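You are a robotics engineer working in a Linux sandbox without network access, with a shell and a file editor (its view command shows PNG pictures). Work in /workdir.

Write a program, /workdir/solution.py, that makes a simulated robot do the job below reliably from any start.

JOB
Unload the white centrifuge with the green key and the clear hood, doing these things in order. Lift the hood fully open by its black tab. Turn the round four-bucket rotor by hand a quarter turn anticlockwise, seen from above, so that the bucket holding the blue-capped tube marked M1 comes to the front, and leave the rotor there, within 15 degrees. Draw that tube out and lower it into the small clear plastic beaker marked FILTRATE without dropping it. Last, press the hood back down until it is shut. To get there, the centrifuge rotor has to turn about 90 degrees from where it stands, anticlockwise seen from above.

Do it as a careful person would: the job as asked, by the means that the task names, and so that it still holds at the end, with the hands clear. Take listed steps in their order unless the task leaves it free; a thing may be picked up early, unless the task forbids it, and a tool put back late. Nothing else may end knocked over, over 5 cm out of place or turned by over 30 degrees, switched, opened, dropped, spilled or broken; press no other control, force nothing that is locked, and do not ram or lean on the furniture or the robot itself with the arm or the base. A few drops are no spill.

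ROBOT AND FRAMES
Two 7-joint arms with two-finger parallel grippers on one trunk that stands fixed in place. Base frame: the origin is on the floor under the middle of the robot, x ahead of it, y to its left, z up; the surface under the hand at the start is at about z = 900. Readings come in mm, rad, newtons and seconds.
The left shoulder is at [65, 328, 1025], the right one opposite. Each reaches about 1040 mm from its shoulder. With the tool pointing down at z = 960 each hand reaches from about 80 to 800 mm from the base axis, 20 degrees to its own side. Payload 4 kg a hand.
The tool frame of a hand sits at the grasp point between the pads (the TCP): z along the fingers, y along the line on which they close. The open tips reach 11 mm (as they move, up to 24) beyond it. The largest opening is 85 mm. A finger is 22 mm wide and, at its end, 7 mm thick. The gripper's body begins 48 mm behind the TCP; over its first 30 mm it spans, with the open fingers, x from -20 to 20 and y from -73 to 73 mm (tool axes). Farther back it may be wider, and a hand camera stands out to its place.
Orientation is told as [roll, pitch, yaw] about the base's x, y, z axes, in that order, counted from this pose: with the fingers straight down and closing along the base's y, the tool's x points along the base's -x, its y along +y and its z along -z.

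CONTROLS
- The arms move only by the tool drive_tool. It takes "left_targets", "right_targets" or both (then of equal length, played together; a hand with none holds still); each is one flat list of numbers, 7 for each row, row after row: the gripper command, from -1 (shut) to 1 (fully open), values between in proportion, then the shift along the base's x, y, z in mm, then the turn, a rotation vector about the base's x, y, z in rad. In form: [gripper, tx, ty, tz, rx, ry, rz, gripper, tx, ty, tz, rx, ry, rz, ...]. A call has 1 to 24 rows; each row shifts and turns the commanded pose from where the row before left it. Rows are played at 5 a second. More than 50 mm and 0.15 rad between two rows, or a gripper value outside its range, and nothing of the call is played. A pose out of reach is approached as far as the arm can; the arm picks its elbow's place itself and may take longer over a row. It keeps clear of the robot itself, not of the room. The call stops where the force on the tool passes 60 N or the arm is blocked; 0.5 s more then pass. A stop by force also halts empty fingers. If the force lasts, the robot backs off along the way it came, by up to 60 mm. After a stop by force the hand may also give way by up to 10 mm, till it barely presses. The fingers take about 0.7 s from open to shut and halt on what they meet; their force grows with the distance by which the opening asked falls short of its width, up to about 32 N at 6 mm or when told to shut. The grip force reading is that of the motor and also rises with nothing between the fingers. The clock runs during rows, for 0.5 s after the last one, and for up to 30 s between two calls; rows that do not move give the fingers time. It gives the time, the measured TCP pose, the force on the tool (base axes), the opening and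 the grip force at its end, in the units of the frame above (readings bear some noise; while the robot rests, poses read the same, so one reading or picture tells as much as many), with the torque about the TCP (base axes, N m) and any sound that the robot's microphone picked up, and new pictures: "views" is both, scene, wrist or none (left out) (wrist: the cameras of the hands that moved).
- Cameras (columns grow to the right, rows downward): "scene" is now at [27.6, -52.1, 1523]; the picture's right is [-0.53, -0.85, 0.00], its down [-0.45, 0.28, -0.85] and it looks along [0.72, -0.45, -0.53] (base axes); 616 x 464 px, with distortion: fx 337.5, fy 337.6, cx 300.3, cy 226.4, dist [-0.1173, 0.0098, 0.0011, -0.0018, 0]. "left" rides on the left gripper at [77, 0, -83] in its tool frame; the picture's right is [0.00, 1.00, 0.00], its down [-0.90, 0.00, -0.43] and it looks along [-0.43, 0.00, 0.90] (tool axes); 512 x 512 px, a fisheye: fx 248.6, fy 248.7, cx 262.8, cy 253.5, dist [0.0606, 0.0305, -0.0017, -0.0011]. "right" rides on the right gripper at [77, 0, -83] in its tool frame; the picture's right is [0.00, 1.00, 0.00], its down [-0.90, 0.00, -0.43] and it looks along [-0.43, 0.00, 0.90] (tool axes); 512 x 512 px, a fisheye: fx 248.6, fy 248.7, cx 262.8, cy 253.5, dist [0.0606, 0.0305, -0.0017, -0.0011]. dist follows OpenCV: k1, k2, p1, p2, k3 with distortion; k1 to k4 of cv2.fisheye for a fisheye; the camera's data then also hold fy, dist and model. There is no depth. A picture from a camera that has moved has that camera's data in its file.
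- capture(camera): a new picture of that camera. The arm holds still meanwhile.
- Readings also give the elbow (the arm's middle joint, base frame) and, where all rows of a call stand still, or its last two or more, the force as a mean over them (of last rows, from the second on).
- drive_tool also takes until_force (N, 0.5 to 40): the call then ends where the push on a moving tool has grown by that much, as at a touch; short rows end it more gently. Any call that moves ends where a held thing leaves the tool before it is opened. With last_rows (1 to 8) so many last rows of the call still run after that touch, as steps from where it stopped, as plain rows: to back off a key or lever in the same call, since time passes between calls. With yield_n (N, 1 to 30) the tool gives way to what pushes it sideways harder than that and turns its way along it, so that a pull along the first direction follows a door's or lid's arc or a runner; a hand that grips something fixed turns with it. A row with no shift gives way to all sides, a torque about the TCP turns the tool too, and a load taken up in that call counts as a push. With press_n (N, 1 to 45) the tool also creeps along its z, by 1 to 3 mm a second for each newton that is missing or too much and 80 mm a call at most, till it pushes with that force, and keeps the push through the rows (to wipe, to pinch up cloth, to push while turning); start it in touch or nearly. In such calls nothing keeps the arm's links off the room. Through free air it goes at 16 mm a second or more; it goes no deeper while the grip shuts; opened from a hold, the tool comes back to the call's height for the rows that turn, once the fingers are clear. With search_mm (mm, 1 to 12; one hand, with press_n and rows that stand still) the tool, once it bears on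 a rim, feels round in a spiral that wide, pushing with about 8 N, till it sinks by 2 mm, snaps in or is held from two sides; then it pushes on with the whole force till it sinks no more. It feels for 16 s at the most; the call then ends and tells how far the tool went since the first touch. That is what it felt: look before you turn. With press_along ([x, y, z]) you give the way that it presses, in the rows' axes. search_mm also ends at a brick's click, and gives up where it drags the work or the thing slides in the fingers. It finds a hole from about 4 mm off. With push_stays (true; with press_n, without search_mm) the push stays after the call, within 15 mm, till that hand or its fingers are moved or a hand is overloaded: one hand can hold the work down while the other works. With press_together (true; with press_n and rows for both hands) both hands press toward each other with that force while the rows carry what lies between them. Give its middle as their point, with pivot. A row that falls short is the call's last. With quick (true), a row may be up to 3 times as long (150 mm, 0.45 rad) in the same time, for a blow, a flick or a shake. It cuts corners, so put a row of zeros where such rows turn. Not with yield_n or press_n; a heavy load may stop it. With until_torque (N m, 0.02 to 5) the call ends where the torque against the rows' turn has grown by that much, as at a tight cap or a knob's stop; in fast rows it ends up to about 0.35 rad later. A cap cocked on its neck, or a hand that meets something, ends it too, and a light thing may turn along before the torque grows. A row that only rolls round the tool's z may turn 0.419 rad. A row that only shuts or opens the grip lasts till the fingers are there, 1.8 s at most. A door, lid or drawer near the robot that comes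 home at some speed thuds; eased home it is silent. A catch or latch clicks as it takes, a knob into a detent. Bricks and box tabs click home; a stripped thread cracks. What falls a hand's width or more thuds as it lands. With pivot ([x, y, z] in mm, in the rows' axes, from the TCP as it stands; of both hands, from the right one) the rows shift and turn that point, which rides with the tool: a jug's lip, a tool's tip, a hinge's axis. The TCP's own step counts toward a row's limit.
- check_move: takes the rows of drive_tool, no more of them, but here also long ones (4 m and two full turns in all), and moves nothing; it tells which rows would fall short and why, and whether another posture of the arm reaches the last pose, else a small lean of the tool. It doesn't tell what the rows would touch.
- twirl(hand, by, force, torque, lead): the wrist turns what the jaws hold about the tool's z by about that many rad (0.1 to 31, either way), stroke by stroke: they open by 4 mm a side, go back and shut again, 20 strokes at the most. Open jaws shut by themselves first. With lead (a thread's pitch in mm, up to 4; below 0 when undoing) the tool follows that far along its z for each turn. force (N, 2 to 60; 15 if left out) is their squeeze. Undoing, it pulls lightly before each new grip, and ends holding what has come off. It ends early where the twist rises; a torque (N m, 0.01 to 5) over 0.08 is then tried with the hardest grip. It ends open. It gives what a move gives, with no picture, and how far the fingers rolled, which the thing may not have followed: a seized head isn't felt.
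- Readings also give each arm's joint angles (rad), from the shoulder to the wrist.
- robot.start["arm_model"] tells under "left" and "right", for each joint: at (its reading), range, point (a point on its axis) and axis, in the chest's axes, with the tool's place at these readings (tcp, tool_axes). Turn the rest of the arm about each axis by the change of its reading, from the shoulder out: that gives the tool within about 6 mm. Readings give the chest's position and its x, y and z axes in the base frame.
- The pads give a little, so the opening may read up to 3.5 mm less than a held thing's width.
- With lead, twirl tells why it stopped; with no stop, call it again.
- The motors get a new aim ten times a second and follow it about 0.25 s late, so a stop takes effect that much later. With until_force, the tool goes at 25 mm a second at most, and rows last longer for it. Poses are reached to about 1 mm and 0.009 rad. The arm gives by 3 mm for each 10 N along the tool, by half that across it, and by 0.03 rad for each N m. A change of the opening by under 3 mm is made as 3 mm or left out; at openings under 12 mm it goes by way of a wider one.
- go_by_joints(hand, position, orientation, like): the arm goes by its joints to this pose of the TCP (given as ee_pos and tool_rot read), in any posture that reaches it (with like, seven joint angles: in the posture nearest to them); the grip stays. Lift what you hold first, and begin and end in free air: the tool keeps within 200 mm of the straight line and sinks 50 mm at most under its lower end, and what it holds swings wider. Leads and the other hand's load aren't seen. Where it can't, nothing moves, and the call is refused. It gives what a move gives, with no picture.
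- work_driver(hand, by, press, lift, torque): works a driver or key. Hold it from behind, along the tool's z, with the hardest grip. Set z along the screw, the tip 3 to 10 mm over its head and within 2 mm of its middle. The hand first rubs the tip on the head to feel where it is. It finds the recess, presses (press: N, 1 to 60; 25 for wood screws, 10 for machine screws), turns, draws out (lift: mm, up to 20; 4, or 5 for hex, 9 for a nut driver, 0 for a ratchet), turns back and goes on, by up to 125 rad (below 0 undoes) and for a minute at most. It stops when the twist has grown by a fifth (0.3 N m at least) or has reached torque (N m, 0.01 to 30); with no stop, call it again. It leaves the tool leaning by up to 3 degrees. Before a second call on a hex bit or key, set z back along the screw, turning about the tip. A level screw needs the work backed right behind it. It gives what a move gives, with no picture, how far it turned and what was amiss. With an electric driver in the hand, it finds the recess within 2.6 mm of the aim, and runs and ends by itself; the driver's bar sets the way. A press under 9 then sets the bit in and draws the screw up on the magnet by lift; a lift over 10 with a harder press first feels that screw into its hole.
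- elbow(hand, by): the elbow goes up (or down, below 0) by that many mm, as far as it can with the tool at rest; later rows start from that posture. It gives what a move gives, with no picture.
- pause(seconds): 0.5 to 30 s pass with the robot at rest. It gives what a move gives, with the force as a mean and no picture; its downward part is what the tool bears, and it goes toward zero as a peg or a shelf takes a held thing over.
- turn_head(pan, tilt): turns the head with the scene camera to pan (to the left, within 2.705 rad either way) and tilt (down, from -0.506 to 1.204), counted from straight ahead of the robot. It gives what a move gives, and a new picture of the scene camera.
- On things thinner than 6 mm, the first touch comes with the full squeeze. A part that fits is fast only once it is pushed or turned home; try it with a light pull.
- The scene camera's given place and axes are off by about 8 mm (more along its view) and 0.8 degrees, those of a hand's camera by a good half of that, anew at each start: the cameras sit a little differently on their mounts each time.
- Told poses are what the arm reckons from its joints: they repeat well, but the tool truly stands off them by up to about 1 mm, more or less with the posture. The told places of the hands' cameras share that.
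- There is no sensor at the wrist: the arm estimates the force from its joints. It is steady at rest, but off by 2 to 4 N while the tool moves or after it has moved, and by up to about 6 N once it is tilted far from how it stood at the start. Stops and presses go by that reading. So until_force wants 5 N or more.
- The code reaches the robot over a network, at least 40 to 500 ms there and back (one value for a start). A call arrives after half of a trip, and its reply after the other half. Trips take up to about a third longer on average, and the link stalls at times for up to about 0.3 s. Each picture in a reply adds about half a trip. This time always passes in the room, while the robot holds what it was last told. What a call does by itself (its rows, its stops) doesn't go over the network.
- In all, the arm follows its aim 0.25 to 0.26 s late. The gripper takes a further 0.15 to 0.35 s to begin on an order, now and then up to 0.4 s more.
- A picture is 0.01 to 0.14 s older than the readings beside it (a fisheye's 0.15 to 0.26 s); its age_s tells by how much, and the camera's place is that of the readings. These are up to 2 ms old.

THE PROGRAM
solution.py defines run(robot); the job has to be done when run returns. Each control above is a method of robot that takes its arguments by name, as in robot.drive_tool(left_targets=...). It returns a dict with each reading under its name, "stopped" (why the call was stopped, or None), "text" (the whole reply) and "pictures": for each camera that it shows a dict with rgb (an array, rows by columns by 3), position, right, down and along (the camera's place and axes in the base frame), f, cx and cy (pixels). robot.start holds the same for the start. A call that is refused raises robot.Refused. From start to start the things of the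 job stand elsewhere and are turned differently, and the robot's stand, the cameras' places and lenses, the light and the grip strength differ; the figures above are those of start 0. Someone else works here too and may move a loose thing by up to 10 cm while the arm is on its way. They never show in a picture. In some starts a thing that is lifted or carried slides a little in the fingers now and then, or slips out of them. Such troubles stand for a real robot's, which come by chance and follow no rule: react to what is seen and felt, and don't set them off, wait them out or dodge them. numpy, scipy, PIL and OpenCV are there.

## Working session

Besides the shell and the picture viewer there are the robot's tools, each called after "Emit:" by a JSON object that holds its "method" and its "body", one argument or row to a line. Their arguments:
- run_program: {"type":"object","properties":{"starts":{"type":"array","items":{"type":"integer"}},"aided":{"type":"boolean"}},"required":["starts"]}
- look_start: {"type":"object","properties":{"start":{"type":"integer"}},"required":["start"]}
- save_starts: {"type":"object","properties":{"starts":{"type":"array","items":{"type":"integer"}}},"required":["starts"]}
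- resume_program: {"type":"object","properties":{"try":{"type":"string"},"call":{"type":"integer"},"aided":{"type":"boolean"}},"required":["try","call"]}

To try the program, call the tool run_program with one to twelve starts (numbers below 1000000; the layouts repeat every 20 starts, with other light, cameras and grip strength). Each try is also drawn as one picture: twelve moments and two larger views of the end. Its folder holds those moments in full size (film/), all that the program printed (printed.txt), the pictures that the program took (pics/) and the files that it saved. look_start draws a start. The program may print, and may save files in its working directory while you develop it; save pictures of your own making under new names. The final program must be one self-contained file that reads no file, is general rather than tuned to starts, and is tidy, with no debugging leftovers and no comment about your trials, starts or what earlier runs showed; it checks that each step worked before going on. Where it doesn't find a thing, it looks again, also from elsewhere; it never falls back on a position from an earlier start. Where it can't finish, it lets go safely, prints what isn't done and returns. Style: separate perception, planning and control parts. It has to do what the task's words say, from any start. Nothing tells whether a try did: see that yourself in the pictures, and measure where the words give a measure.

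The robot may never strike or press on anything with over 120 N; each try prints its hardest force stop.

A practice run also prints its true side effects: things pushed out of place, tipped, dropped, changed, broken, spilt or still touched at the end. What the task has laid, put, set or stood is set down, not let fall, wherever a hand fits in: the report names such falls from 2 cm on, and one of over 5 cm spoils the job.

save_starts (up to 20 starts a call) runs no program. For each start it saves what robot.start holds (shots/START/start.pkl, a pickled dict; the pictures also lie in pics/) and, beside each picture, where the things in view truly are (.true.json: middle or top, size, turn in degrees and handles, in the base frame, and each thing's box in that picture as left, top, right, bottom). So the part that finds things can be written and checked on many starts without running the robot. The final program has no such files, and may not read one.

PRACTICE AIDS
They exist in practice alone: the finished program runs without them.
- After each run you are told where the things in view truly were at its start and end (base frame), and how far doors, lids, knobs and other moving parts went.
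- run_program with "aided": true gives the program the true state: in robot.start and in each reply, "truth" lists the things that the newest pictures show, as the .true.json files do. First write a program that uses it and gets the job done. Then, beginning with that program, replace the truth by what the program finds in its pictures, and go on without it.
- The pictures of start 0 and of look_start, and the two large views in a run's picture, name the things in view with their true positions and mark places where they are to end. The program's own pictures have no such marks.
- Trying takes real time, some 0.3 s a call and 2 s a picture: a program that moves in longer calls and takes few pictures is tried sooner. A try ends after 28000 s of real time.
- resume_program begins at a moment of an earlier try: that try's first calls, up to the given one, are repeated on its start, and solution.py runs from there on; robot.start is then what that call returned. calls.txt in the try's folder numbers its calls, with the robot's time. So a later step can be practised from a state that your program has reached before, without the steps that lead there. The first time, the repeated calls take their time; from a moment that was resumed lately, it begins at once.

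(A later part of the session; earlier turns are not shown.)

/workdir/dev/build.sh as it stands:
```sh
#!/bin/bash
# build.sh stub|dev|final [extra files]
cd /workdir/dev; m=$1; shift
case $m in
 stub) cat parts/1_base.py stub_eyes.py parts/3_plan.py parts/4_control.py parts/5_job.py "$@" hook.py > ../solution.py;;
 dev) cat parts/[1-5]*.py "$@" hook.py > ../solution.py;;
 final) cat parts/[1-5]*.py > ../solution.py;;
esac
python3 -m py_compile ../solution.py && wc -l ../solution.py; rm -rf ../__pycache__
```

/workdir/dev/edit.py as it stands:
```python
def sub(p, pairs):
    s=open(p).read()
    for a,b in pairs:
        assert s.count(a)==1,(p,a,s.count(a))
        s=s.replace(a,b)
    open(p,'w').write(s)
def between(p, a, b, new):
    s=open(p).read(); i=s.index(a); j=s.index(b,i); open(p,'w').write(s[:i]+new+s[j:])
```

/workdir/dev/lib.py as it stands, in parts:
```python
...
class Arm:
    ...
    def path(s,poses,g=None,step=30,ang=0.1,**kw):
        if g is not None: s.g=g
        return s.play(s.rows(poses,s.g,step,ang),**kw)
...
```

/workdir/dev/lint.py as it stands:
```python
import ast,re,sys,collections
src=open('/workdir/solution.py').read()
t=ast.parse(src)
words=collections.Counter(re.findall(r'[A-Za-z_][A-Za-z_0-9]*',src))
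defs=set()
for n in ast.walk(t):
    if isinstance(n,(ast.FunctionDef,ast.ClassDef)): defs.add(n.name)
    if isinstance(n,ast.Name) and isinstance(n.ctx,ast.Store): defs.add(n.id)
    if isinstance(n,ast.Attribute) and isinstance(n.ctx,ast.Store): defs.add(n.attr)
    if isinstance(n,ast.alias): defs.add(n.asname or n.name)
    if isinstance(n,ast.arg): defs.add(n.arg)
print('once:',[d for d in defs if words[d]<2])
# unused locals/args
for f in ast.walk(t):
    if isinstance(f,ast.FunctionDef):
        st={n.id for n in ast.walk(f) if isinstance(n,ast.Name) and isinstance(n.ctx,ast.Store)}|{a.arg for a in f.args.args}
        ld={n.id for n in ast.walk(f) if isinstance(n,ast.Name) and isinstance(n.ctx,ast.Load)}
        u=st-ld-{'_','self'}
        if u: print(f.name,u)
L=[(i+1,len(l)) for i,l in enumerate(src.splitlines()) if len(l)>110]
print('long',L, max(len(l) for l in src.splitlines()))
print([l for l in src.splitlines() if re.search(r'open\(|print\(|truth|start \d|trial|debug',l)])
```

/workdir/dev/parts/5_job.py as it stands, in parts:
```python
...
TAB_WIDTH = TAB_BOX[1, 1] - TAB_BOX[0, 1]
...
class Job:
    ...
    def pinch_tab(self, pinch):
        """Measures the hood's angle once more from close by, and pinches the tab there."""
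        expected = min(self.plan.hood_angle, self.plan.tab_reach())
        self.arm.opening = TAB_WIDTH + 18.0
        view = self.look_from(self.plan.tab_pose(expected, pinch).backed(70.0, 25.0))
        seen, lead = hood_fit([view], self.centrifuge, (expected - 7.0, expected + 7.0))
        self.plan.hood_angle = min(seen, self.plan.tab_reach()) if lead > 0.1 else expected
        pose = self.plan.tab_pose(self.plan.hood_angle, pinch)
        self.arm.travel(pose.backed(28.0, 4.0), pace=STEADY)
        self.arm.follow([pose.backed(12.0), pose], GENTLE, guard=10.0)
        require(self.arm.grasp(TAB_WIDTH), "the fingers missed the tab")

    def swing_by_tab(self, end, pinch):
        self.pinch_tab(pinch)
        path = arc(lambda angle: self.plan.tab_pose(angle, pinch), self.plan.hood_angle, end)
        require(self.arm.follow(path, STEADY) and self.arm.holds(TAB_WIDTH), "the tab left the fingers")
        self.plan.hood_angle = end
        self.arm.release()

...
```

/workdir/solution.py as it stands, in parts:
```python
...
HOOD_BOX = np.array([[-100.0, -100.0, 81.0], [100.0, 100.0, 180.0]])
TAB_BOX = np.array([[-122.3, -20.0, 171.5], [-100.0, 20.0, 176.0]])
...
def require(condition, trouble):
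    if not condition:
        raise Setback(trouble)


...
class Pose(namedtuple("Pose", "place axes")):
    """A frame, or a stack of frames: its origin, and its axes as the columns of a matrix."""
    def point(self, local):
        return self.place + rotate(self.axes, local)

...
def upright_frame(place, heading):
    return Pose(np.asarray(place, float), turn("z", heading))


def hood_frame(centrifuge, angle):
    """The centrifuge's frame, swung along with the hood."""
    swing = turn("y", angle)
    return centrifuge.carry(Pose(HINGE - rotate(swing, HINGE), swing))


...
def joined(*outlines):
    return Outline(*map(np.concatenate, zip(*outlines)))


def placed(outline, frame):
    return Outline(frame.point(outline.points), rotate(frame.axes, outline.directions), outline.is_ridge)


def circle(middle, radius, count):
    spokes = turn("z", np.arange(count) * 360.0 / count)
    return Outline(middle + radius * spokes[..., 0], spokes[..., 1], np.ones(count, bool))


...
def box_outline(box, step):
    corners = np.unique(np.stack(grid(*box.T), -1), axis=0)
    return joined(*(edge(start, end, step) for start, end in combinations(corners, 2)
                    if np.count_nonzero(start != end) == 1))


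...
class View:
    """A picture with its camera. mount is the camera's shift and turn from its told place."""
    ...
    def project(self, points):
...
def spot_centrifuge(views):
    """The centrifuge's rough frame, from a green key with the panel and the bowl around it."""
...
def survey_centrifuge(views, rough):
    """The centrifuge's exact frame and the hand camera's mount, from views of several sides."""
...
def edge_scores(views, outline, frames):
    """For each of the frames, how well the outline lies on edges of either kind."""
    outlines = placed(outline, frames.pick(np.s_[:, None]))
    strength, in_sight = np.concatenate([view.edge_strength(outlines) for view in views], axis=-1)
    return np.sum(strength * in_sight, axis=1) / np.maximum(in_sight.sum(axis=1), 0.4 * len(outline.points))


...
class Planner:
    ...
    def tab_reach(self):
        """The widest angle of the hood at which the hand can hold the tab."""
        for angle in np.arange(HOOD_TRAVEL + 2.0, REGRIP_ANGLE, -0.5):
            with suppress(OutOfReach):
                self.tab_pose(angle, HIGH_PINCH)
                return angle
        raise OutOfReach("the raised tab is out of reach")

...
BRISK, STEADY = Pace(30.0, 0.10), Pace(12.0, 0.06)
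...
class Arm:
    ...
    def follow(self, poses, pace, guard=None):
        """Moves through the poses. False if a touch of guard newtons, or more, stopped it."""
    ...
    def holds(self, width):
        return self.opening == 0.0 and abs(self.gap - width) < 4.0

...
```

```bash
cd /workdir/dev; ./build.sh final; python3 t16.py ../runs/030* | cut -c1-200
```

```text
1381 ../solution.py
../runs/030_start10
   look: true -0.0 seen [0.0, 0.26] | end lid 55.8 hand lo/hi 54.7 53.9 tip [ 7.4 10.5] root [-1.  31.2] F [-4. -3.] 
   look: true 55.8 seen [56.03, 0.16] | end lid 76.8 hand lo/hi 77.0 76.2 tip [ 2.2 11.1] root [-14.6  25.7] F [-10.  -3.] 
   look: true 77.4 seen [77.26, 0.18] | end lid 53.9 hand lo/hi 55.9 55.1 tip [-6.1  5.8] root [-14.2  26.6] F [-2.  4.] 
   look: true 53.8 seen [53.54, 0.18] | end lid 8.2 hand lo/hi 8.9 8.7 tip [-7.4  9.4] root [ 5.9 27.3] F [1. 2.] 
../runs/030_start12
   look: true -0.0 seen [0.0, 0.22] | end lid 56.0 hand lo/hi 54.5 53.6 tip [10.7 12.8] root [-1.7 31.3] F [-4. -7.] 
   look: true 56.0 seen [56.03, 0.17] | end lid 77.4 hand lo/hi 76.8 76.4 tip [ 3.8 15.9] root [-18.   20.4] F [-9. -5.] 
   look: true 76.9 seen [77.99, 0.17] | end lid 52.5 hand lo/hi 55.8 55.0 tip [-6.7  0.1] root [-18.6  19. ] F [ 6. -6.] 
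   look: true 52.2 seen [53.3, 0.31] | end lid 5.7 hand lo/hi 8.7 8.5 tip [-17.   10.9] root [-2.7 28.1] F [ 9. -3.] 
../runs/030_start131
   look: true -0.0 seen [0.0, 0.26] | end lid 56.2 hand lo/hi 55.2 54.4 tip [ 7.  10.5] root [-1.8 31. ] F [ 4. -6.] 
   look: true 56.2 seen [56.52, 0.2] | end lid 76.8 hand lo/hi 77.1 76.4 tip [ 2.7 10.6] root [-14.7  24.5] F [-6.  0.] 
   look: true 77.3 seen [77.44, 0.28] | end lid 53.4 hand lo/hi 55.7 54.9 tip [-7.1  4.8] root [-14.9  25.7] F [5. 5.] 
   look: true 53.4 seen [53.05, 0.17] | end lid 8.2 hand lo/hi 8.8 8.6 tip [-7.   9.8] root [ 6.6 27.4] F [2. 2.] 
../runs/030_start19
   look: true -0.0 seen [0.0, 0.31] | end lid 56.0 hand lo/hi 55.0 54.2 tip [ 8.3 14.5] root [-8.7 28.8] F [ -3. -12.] 
   look: true 56.1 seen [55.73, 0.17] | end lid 72.5 hand lo/hi 72.0 71.6 tip [ 0.7 14.9] root [-21.2  19.1] F [-7. -6.] 
   look: true 60.7 seen [60.03, 0.1] | end lid 55.4 hand lo/hi 56.0 55.3 tip [-1.1 10.5] root [-18.4  24.5] F [ 0. -1.] 
   look: true 55.3 seen [55.0, 0.17] | end lid 7.0 hand lo/hi 9.0 8.8 tip [-13.    8.7] root [ 0.6 26.4] F [ 8. -2.] 
../runs/030_start63
   look: true -0.0 seen [0.0, 0.29] | end lid 55.6 hand lo/hi 54.2 53.3 tip [9.9 9.7] root [ 1.9 30.5] F [-3. -2.] 
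   look: true 55.7 seen [55.55, 0.2] | end lid 77.1 hand lo/hi 76.8 76.1 tip [ 3.8 12.7] root [-13.   27.3] F [-7.  0.] 
   look: true 76.8 seen [77.84, 0.16] | end lid 52.9 hand lo/hi 55.9 55.1 tip [-8.8  2.6] root [-16.5  23.5] F [5. 1.] 
   look: true 52.8 seen [52.93, 0.14] | end lid 7.9 hand lo/hi 9.1 8.9 tip [-9.1 10.4] root [ 4.2 28.3] F [7. 0.] 
```

```bash
cd /workdir/dev; cat vis.py | head -20; sed -n 1,200p ../runs/030_start12/pics/$(ls ../runs/030_start12/pics | grep json | sed -n 8p) | head -30; grep -c capture ../runs/030_start12/log.jsonl; ls ../runs/030_start12/pics | grep -c png; head -c 600 ../runs/030_start12/vision.txt
```

```text
import sys,json,glob,collections,numpy as np
S=collections.defaultdict(list)
for pre in sys.argv[1:]:
  for d in sorted(glob.glob(f'/workdir/runs/{pre}*')):
    n=d.split('start')[-1]
    V=[json.loads(l) for l in open(d+'/vision.txt')]
    k=0
    for i,(name,who,nv,r) in enumerate(V):
        key=(name,who[0],who[1] if name=='beaker_fit' else '',nv)
        if who[0]=='beaker_is_below': key+=(k%2,); k+=1
        if name in('hood_fit','beaker_fit','centrifuge_fit'): S[key].append((r[1],n))
        elif name=='cap_in_beaker': S[key].append((float(r),n))
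        else: S[key].append((float(r is not None),n))
    L=[json.loads(l) for l in open(d+'/log.jsonl')]
    c=collections.Counter(e['who'][-2] if len(e['who'])>1 else '-' for e in L)
    print(n,list(c.values()),'hood',[r[0] for name,who,nv,r in V if name=='hood_fit'],'rotor',[r[0][4] for name,who,nv,r in V if who[0]=='rotor_bearing'],'stops',[e['who'][0] for e in L if e.get('stop') or 'refused' in e])
for k,v in S.items():
    v=sorted(v); print(k,len(v),'low',v[:4],'med',v[len(v)//2][0])
{"position": [723.4, 129.2, 1265.6], "right": [-0.0066, -1.0, -0.0044], "down": [-0.9575, 0.0076, -0.2883], "along": [0.2883, 0.0023, -0.9575], "f": 248.6, "cx": 262.8, "cy": 253.5, "fy": 248.7, "dist": [0.0606, 0.0305, -0.0017, -0.0011], "model": "fisheye", "age_s": 0.187}30
33
["centrifuge_fit", ["spot_centrifuge", "find_centrifuge", "attempt"], 1, [[889.6, 135.2, 893.3, 0.9, 0.0], 0.87]]
["centrifuge_fit", ["spot_centrifuge", "find_centrifuge", "attempt"], 1, [[876.9, 124.1, 905.1, -0.4, 0.0], 0.86]]
["centrifuge_fit", ["survey_centrifuge", "find_centrifuge", "attempt"], 3, [[876.0, 130.4, 901.5, -0.4, 0.0], 0.87]]
["tube_bearing", ["survey_centrifuge", "find_centrifuge", "attempt"], 1, 89.7862608081087]
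["tube_bearing", ["survey_centrifuge", "find_centrifuge", "attempt"], 1, 91.37482348579782]
["tube_bearing", ["survey_centrifuge", "find_centrifuge", "attempt"], 1
```

```bash
cd /workdir/dev; cat > closeups.py <<'E'
import sys,json,glob,pickle; sys.path.insert(0,'/workdir'); sys.dont_write_bytecode=True
from solution import *
from PIL import Image
def load(p):
    j=json.load(open(p)); j['rgb']=np.array(Image.open(p[:-5]+'.png').convert('RGB')); return j
def gather(pattern):
    out=[]
    for d in sorted(glob.glob(pattern)):
        L=[json.loads(l) for l in open(d+'/log.jsonl')]
        V=[json.loads(l) for l in open(d+'/vision.txt')]
        caps=[e for e in L if e['call']=='capture']
        files=[f for f in sorted(glob.glob(d+'/pics/*.json')) if '/000_' not in f and 'true' not in f]
        assert len(caps)==len(files),(d,len(caps),len(files))
        sv=[View(load(f),np.zeros(6),85.) for f,e in zip(files,caps) if 'find_centrifuge' in e['who']][-3:]
        rough=spot_centrifuge(sv[:1]); C0=survey_centrifuge(sv,rough); mount=sv[0].mount
        C=C0; k=0; cur=None; fr=[]
        for v in V:
            if v[0]=='centrifuge_fit' and v[1][0]=='track_centrifuge' and v[3][1]>0.6: cur=v[3][0]
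            if v[0]=='hood_fit' and v[1][0]=='pinch_tab': fr.append(upright_frame(cur[:3],cur[3]))
        for f,e in zip(files,caps):
            if 'pinch_tab' in e['who']:
                out.append((d.split('/')[-1],load(f),mount,e['finger_gap'],tuple(fr[k]),e.get('lid'))); k+=1
    return out
if __name__=='__main__':
    D=gather(sys.argv[1]); pickle.dump(D,open(sys.argv[2],'wb')); print(len(D))
E
python3 closeups.py '../runs/030*' ../tmp/close30.pkl
cat > t17.py <<'E'
import sys,pickle; sys.path.insert(0,'/workdir'); sys.dont_write_bytecode=True
from solution import *
D=pickle.load(open('../tmp/close30.pkl','rb')); T=[]
for name,pic,mount,gap,C,lid in D:
    C=Pose(*C); v=View(pic,mount,gap); H=hood_frame(C,lid)
    c=v.project(H.point([-111,0,174])).round().astype(int); x0,y0=c[0]-55,c[1]-40; S=3
    im=cv2.resize(np.ascontiguousarray(pic['rgb'][y0:y0+80,x0:x0+110,::-1]),None,fx=S,fy=S,interpolation=cv2.INTER_CUBIC)
    im=(255*(im/255.)**0.6).astype(np.uint8)
    for p in v.project(placed(box_outline(TAB_BOX,4.0),H).points): cv2.circle(im,tuple(((p-[x0,y0]+.5)*S-.5).round().astype(int)),1,(0,0,255),-1)
    cv2.putText(im,f'{name[4:]} {lid}',(3,14),0,0.45,(0,255,255),1); T.append(im)
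cv2.imwrite('../tmp/m.png',np.vstack([np.hstack(T[i:i+4]) for i in range(0,20,4)]))
E
python3 t17.py
```

```text
20
```

View /workdir/tmp/m.png

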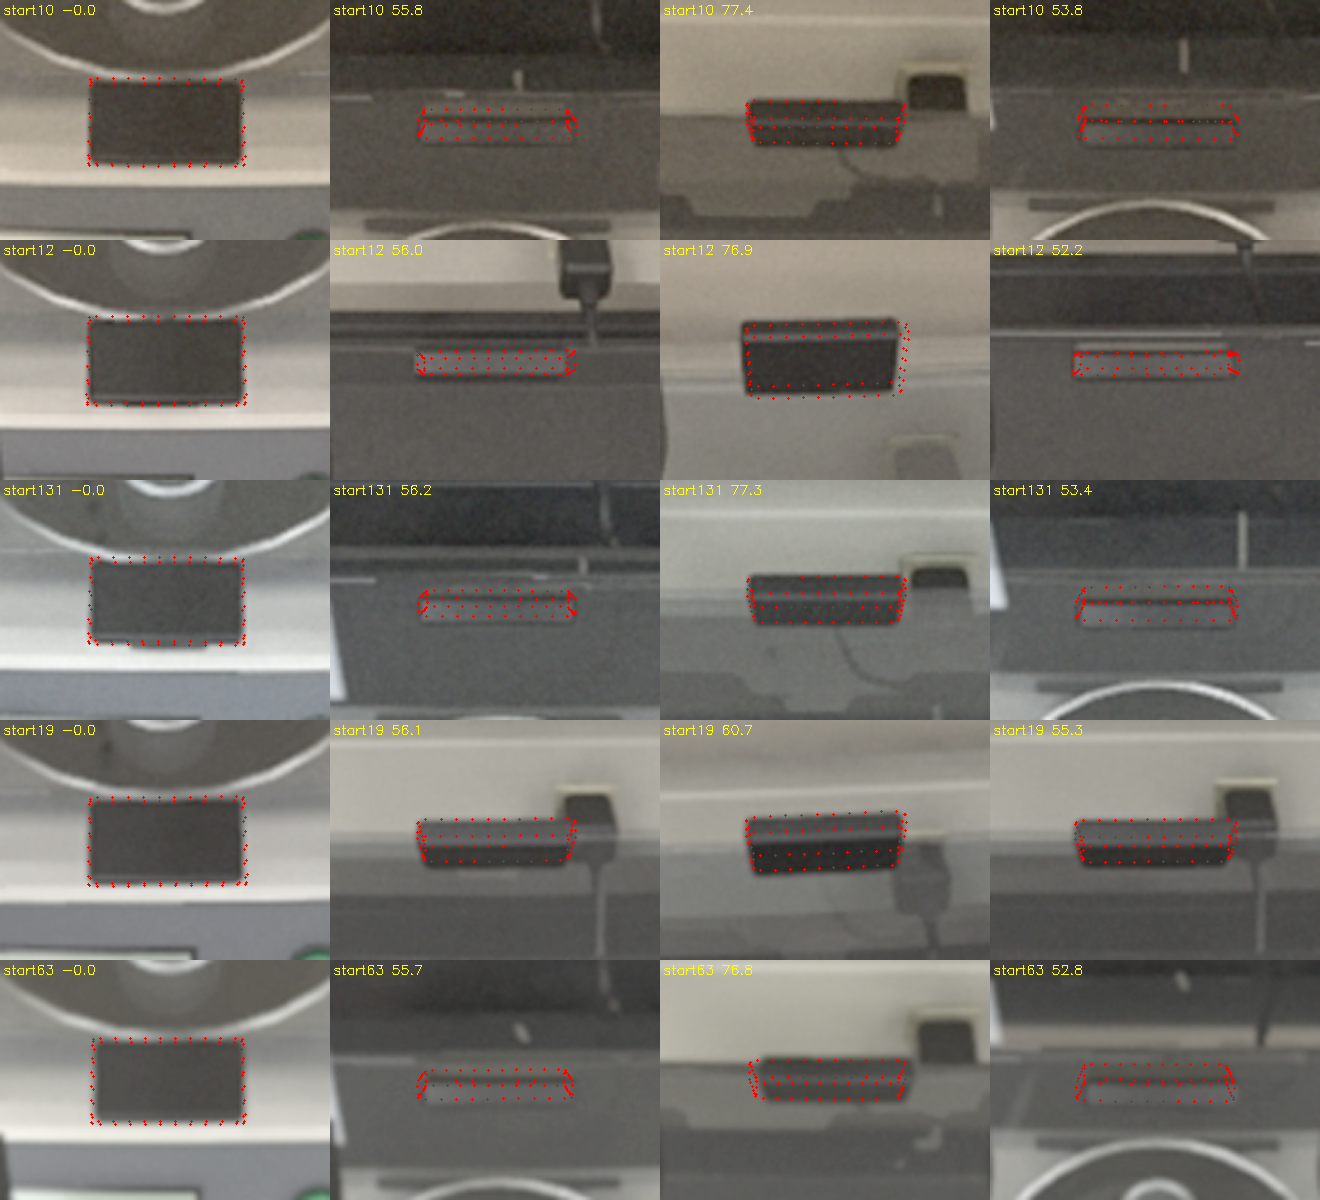

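```bash
cd /workdir/dev; cat > t18.py <<'E'
import sys,pickle; sys.path.insert(0,'/workdir'); sys.dont_write_bytecode=True
from solution import *
D=sum((pickle.load(open(f,'rb')) for f in sys.argv[1:]),[])
def run(bottom,sig,hs,ts):
    E=[];Ld=[]
    for name,pic,mount,gap,C,lid in D:
        C=Pose(*C); v=View(pic,mount,gap)
        a=np.linspace(lid-6,lid+8,141); T=TAB_BOX.copy(); T[0,2]=bottom
        o=joined(box_outline(HOOD_BOX,hs),box_outline(T,ts))
        s=edge_scores([v],o,hood_frame(C,a))
        if sig: s=ndimage.gaussian_filter1d(s,sig/0.1,mode='nearest')
        b=a[np.argmax(s)]; E.append(b-lid); Ld.append(s.max()-s[abs(a-b)>4].max())
    E=np.array(E); print(bottom,sig,hs,ts,'rms %.2f max %.2f mean %.2f minlead %.2f'%(np.sqrt(np.mean(E**2)),abs(E).max(),E.mean(),min(Ld)),E.round(1).tolist())
for bottom in (171.5,170.5,170):
    for sig in (0,0.3,0.5):
        run(bottom,sig,4.0,2.0)
run(170,0,2.0,2.0); run(170,0.3,2.0,2.0); run(170,0,4.0,1.0); run(170,0.3,4.0,1.0)
E
python3 t18.py ../tmp/close30.pkl | cut -c1-220
```

```text
171.5 0 4.0 2.0 rms 0.42 max 1.10 mean -0.00 minlead 0.08 [-0.3, 0.3, -0.1, -0.3, -0.4, 0.1, 1.0, 1.1, -0.4, 0.3, 0.2, -0.3, -0.4, -0.4, 0.1, -0.3, -0.3, -0.2, 0.1, 0.1]
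171.5 0.3 4.0 2.0 rms 0.35 max 0.90 mean 0.02 minlead 0.09 [-0.2, 0.2, -0.1, -0.2, -0.3, 0.2, 0.8, 0.9, -0.3, 0.3, 0.2, -0.1, -0.2, -0.4, -0.1, -0.4, -0.2, 0.0, 0.1, 0.2]
171.5 0.5 4.0 2.0 rms 0.34 max 0.70 mean 0.06 minlead 0.09 [-0.1, 0.2, -0.1, -0.2, -0.3, 0.3, 0.7, 0.7, -0.2, 0.4, 0.1, 0.0, -0.1, -0.5, -0.2, -0.4, -0.1, 0.1, 0.4, 0.4]
170.5 0 4.0 2.0 rms 0.34 max 1.10 mean 0.07 minlead 0.10 [-0.3, 0.3, 0.2, -0.1, -0.2, 0.2, 0.1, 1.1, -0.2, 0.3, 0.5, 0.2, -0.3, -0.3, 0.2, 0.0, -0.3, 0.0, -0.1, 0.1]
170.5 0.3 4.0 2.0 rms 0.36 max 1.00 mean 0.10 minlead 0.10 [-0.2, 0.3, 0.0, -0.1, -0.3, 0.2, 1.0, 0.9, -0.3, 0.3, 0.3, 0.0, -0.2, -0.2, 0.1, -0.2, -0.2, 0.1, 0.3, 0.2]
170.5 0.5 4.0 2.0 rms 0.33 max 0.90 mean 0.11 minlead 0.09 [-0.1, 0.2, 0.0, -0.1, -0.2, 0.3, 0.9, 0.6, -0.2, 0.5, 0.2, 0.0, -0.1, -0.3, 0.0, -0.3, -0.1, 0.1, 0.4, 0.4]
170 0 4.0 2.0 rms 0.44 max 1.10 mean 0.21 minlead 0.10 [-0.2, 0.3, -0.1, 0.1, -0.2, 0.4, 1.0, 1.1, -0.2, 0.3, 0.5, 0.2, -0.2, 0.0, 0.3, 0.0, -0.3, 0.3, 0.7, 0.1]
170 0.3 4.0 2.0 rms 0.34 max 1.10 mean 0.12 minlead 0.10 [-0.1, 0.3, 0.0, 0.0, -0.2, 0.3, 1.1, 0.3, -0.3, 0.3, 0.4, 0.1, -0.2, -0.2, 0.1, -0.1, -0.2, 0.2, 0.4, 0.2]
170 0.5 4.0 2.0 rms 0.34 max 1.00 mean 0.13 minlead 0.09 [-0.1, 0.2, 0.0, -0.1, -0.2, 0.3, 1.0, 0.5, -0.2, 0.5, 0.3, 0.0, -0.1, -0.2, 0.0, -0.2, -0.1, 0.2, 0.4, 0.4]
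170 0 2.0 2.0 rms 0.32 max 1.00 mean 0.13 minlead 0.08 [-0.3, 0.3, 0.0, 0.1, -0.2, 0.3, 1.0, 0.2, -0.2, 0.3, 0.5, 0.2, -0.2, 0.0, 0.2, 0.1, -0.2, 0.3, 0.1, 0.1]
170 0.3 2.0 2.0 rms 0.34 max 1.00 mean 0.12 minlead 0.09 [-0.2, 0.2, 0.0, 0.0, -0.2, 0.3, 1.0, 0.5, -0.3, 0.3, 0.4, 0.1, -0.2, -0.2, 0.1, -0.1, -0.2, 0.2, 0.5, 0.2]
170 0 4.0 1.0 rms 0.84 max 3.20 mean 0.33 minlead 0.06 [-0.2, 0.4, 0.2, 0.2, -0.2, 0.4, 1.1, 1.2, -0.2, 3.2, 0.5, 0.2, -0.2, -0.1, -0.1, 0.0, -0.3, 0.4, -0.1, 0.1]
170 0.3 4.0 1.0 rms 0.56 max 1.60 mean 0.22 minlead 0.09 [-0.1, 0.3, 0.1, 0.0, -0.3, 0.3, 1.2, 1.2, -0.3, 1.6, 0.4, 0.1, -0.2, -0.2, -0.1, -0.1, -0.2, 0.3, 0.2, 0.1]
```

```bash
cd /workdir/dev; python3 - <<'E'
from edit import sub
sub('parts/5_job.py',[('''        expected = min(self.plan.hood_angle, self.plan.tab_reach())
''','''        reach = self.plan.tab_reach()
        expected = min(self.plan.hood_angle, reach)
'''),('''min(seen, self.plan.tab_reach()) if lead > 0.1 else expected''','''min(seen, reach) if lead > 0.07 else expected'''),
('''        require(self.arm.follow(path, STEADY) and self.arm.holds(TAB_WIDTH), "the tab left the fingers")
''','''        swung = self.arm.follow(path, STEADY)
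        require(swung and self.arm.holds(TAB_WIDTH), "the hood did not follow the hand")
''')])
E
./build.sh final; python3 lint.py; cp ../solution.py ../tmp/final_v2.py; sed -n '/---- the hood/,/---- the rotor/p' ../solution.py | sed -n 14,45p
```

```text
1383 ../solution.py
once: ['run']
long [] 110
['                print(f"Setback: {setback}.")', '            print(f"Stopped: {trouble}. Not done: {\', \'.join(name for name, _ in steps[index:])}.")', '    print("Done.")']
        return angle

    def pinch_tab(self, pinch):
        """Measures the hood's angle once more from close by, and pinches the tab there."""
        reach = self.plan.tab_reach()
        expected = min(self.plan.hood_angle, reach)
        self.arm.opening = TAB_WIDTH + 18.0
        view = self.look_from(self.plan.tab_pose(expected, pinch).backed(70.0, 25.0))
        seen, lead = hood_fit([view], self.centrifuge, (expected - 7.0, expected + 7.0))
        self.plan.hood_angle = min(seen, reach) if lead > 0.07 else expected
        pose = self.plan.tab_pose(self.plan.hood_angle, pinch)
        self.arm.travel(pose.backed(28.0, 4.0), pace=STEADY)
        self.arm.follow([pose.backed(12.0), pose], GENTLE, guard=10.0)
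        require(self.arm.grasp(TAB_WIDTH), "the fingers missed the tab")

    def swing_by_tab(self, end, pinch):
        self.pinch_tab(pinch)
        path = arc(lambda angle: self.plan.tab_pose(angle, pinch), self.plan.hood_angle, end)
        swung = self.arm.follow(path, STEADY)
        require(swung and self.arm.holds(TAB_WIDTH), "the hood did not follow the hand")
        self.plan.hood_angle = end
        self.arm.release()

    def lift_by_tab(self):
        if self.plan.hood_angle < REGRIP_ANGLE:
            self.swing_by_tab(REGRIP_ANGLE, LOW_PINCH)
        self.swing_by_tab(min(FREE_SWING, self.plan.tab_reach() - 3.5), HIGH_PINCH)

    def push_to_stop(self):
        """Pushes the hood through its stiff last degrees until its stop is felt."""
        pose_at = self.plan.final_push()
        start = pose_at(self.plan.hood_angle)
```

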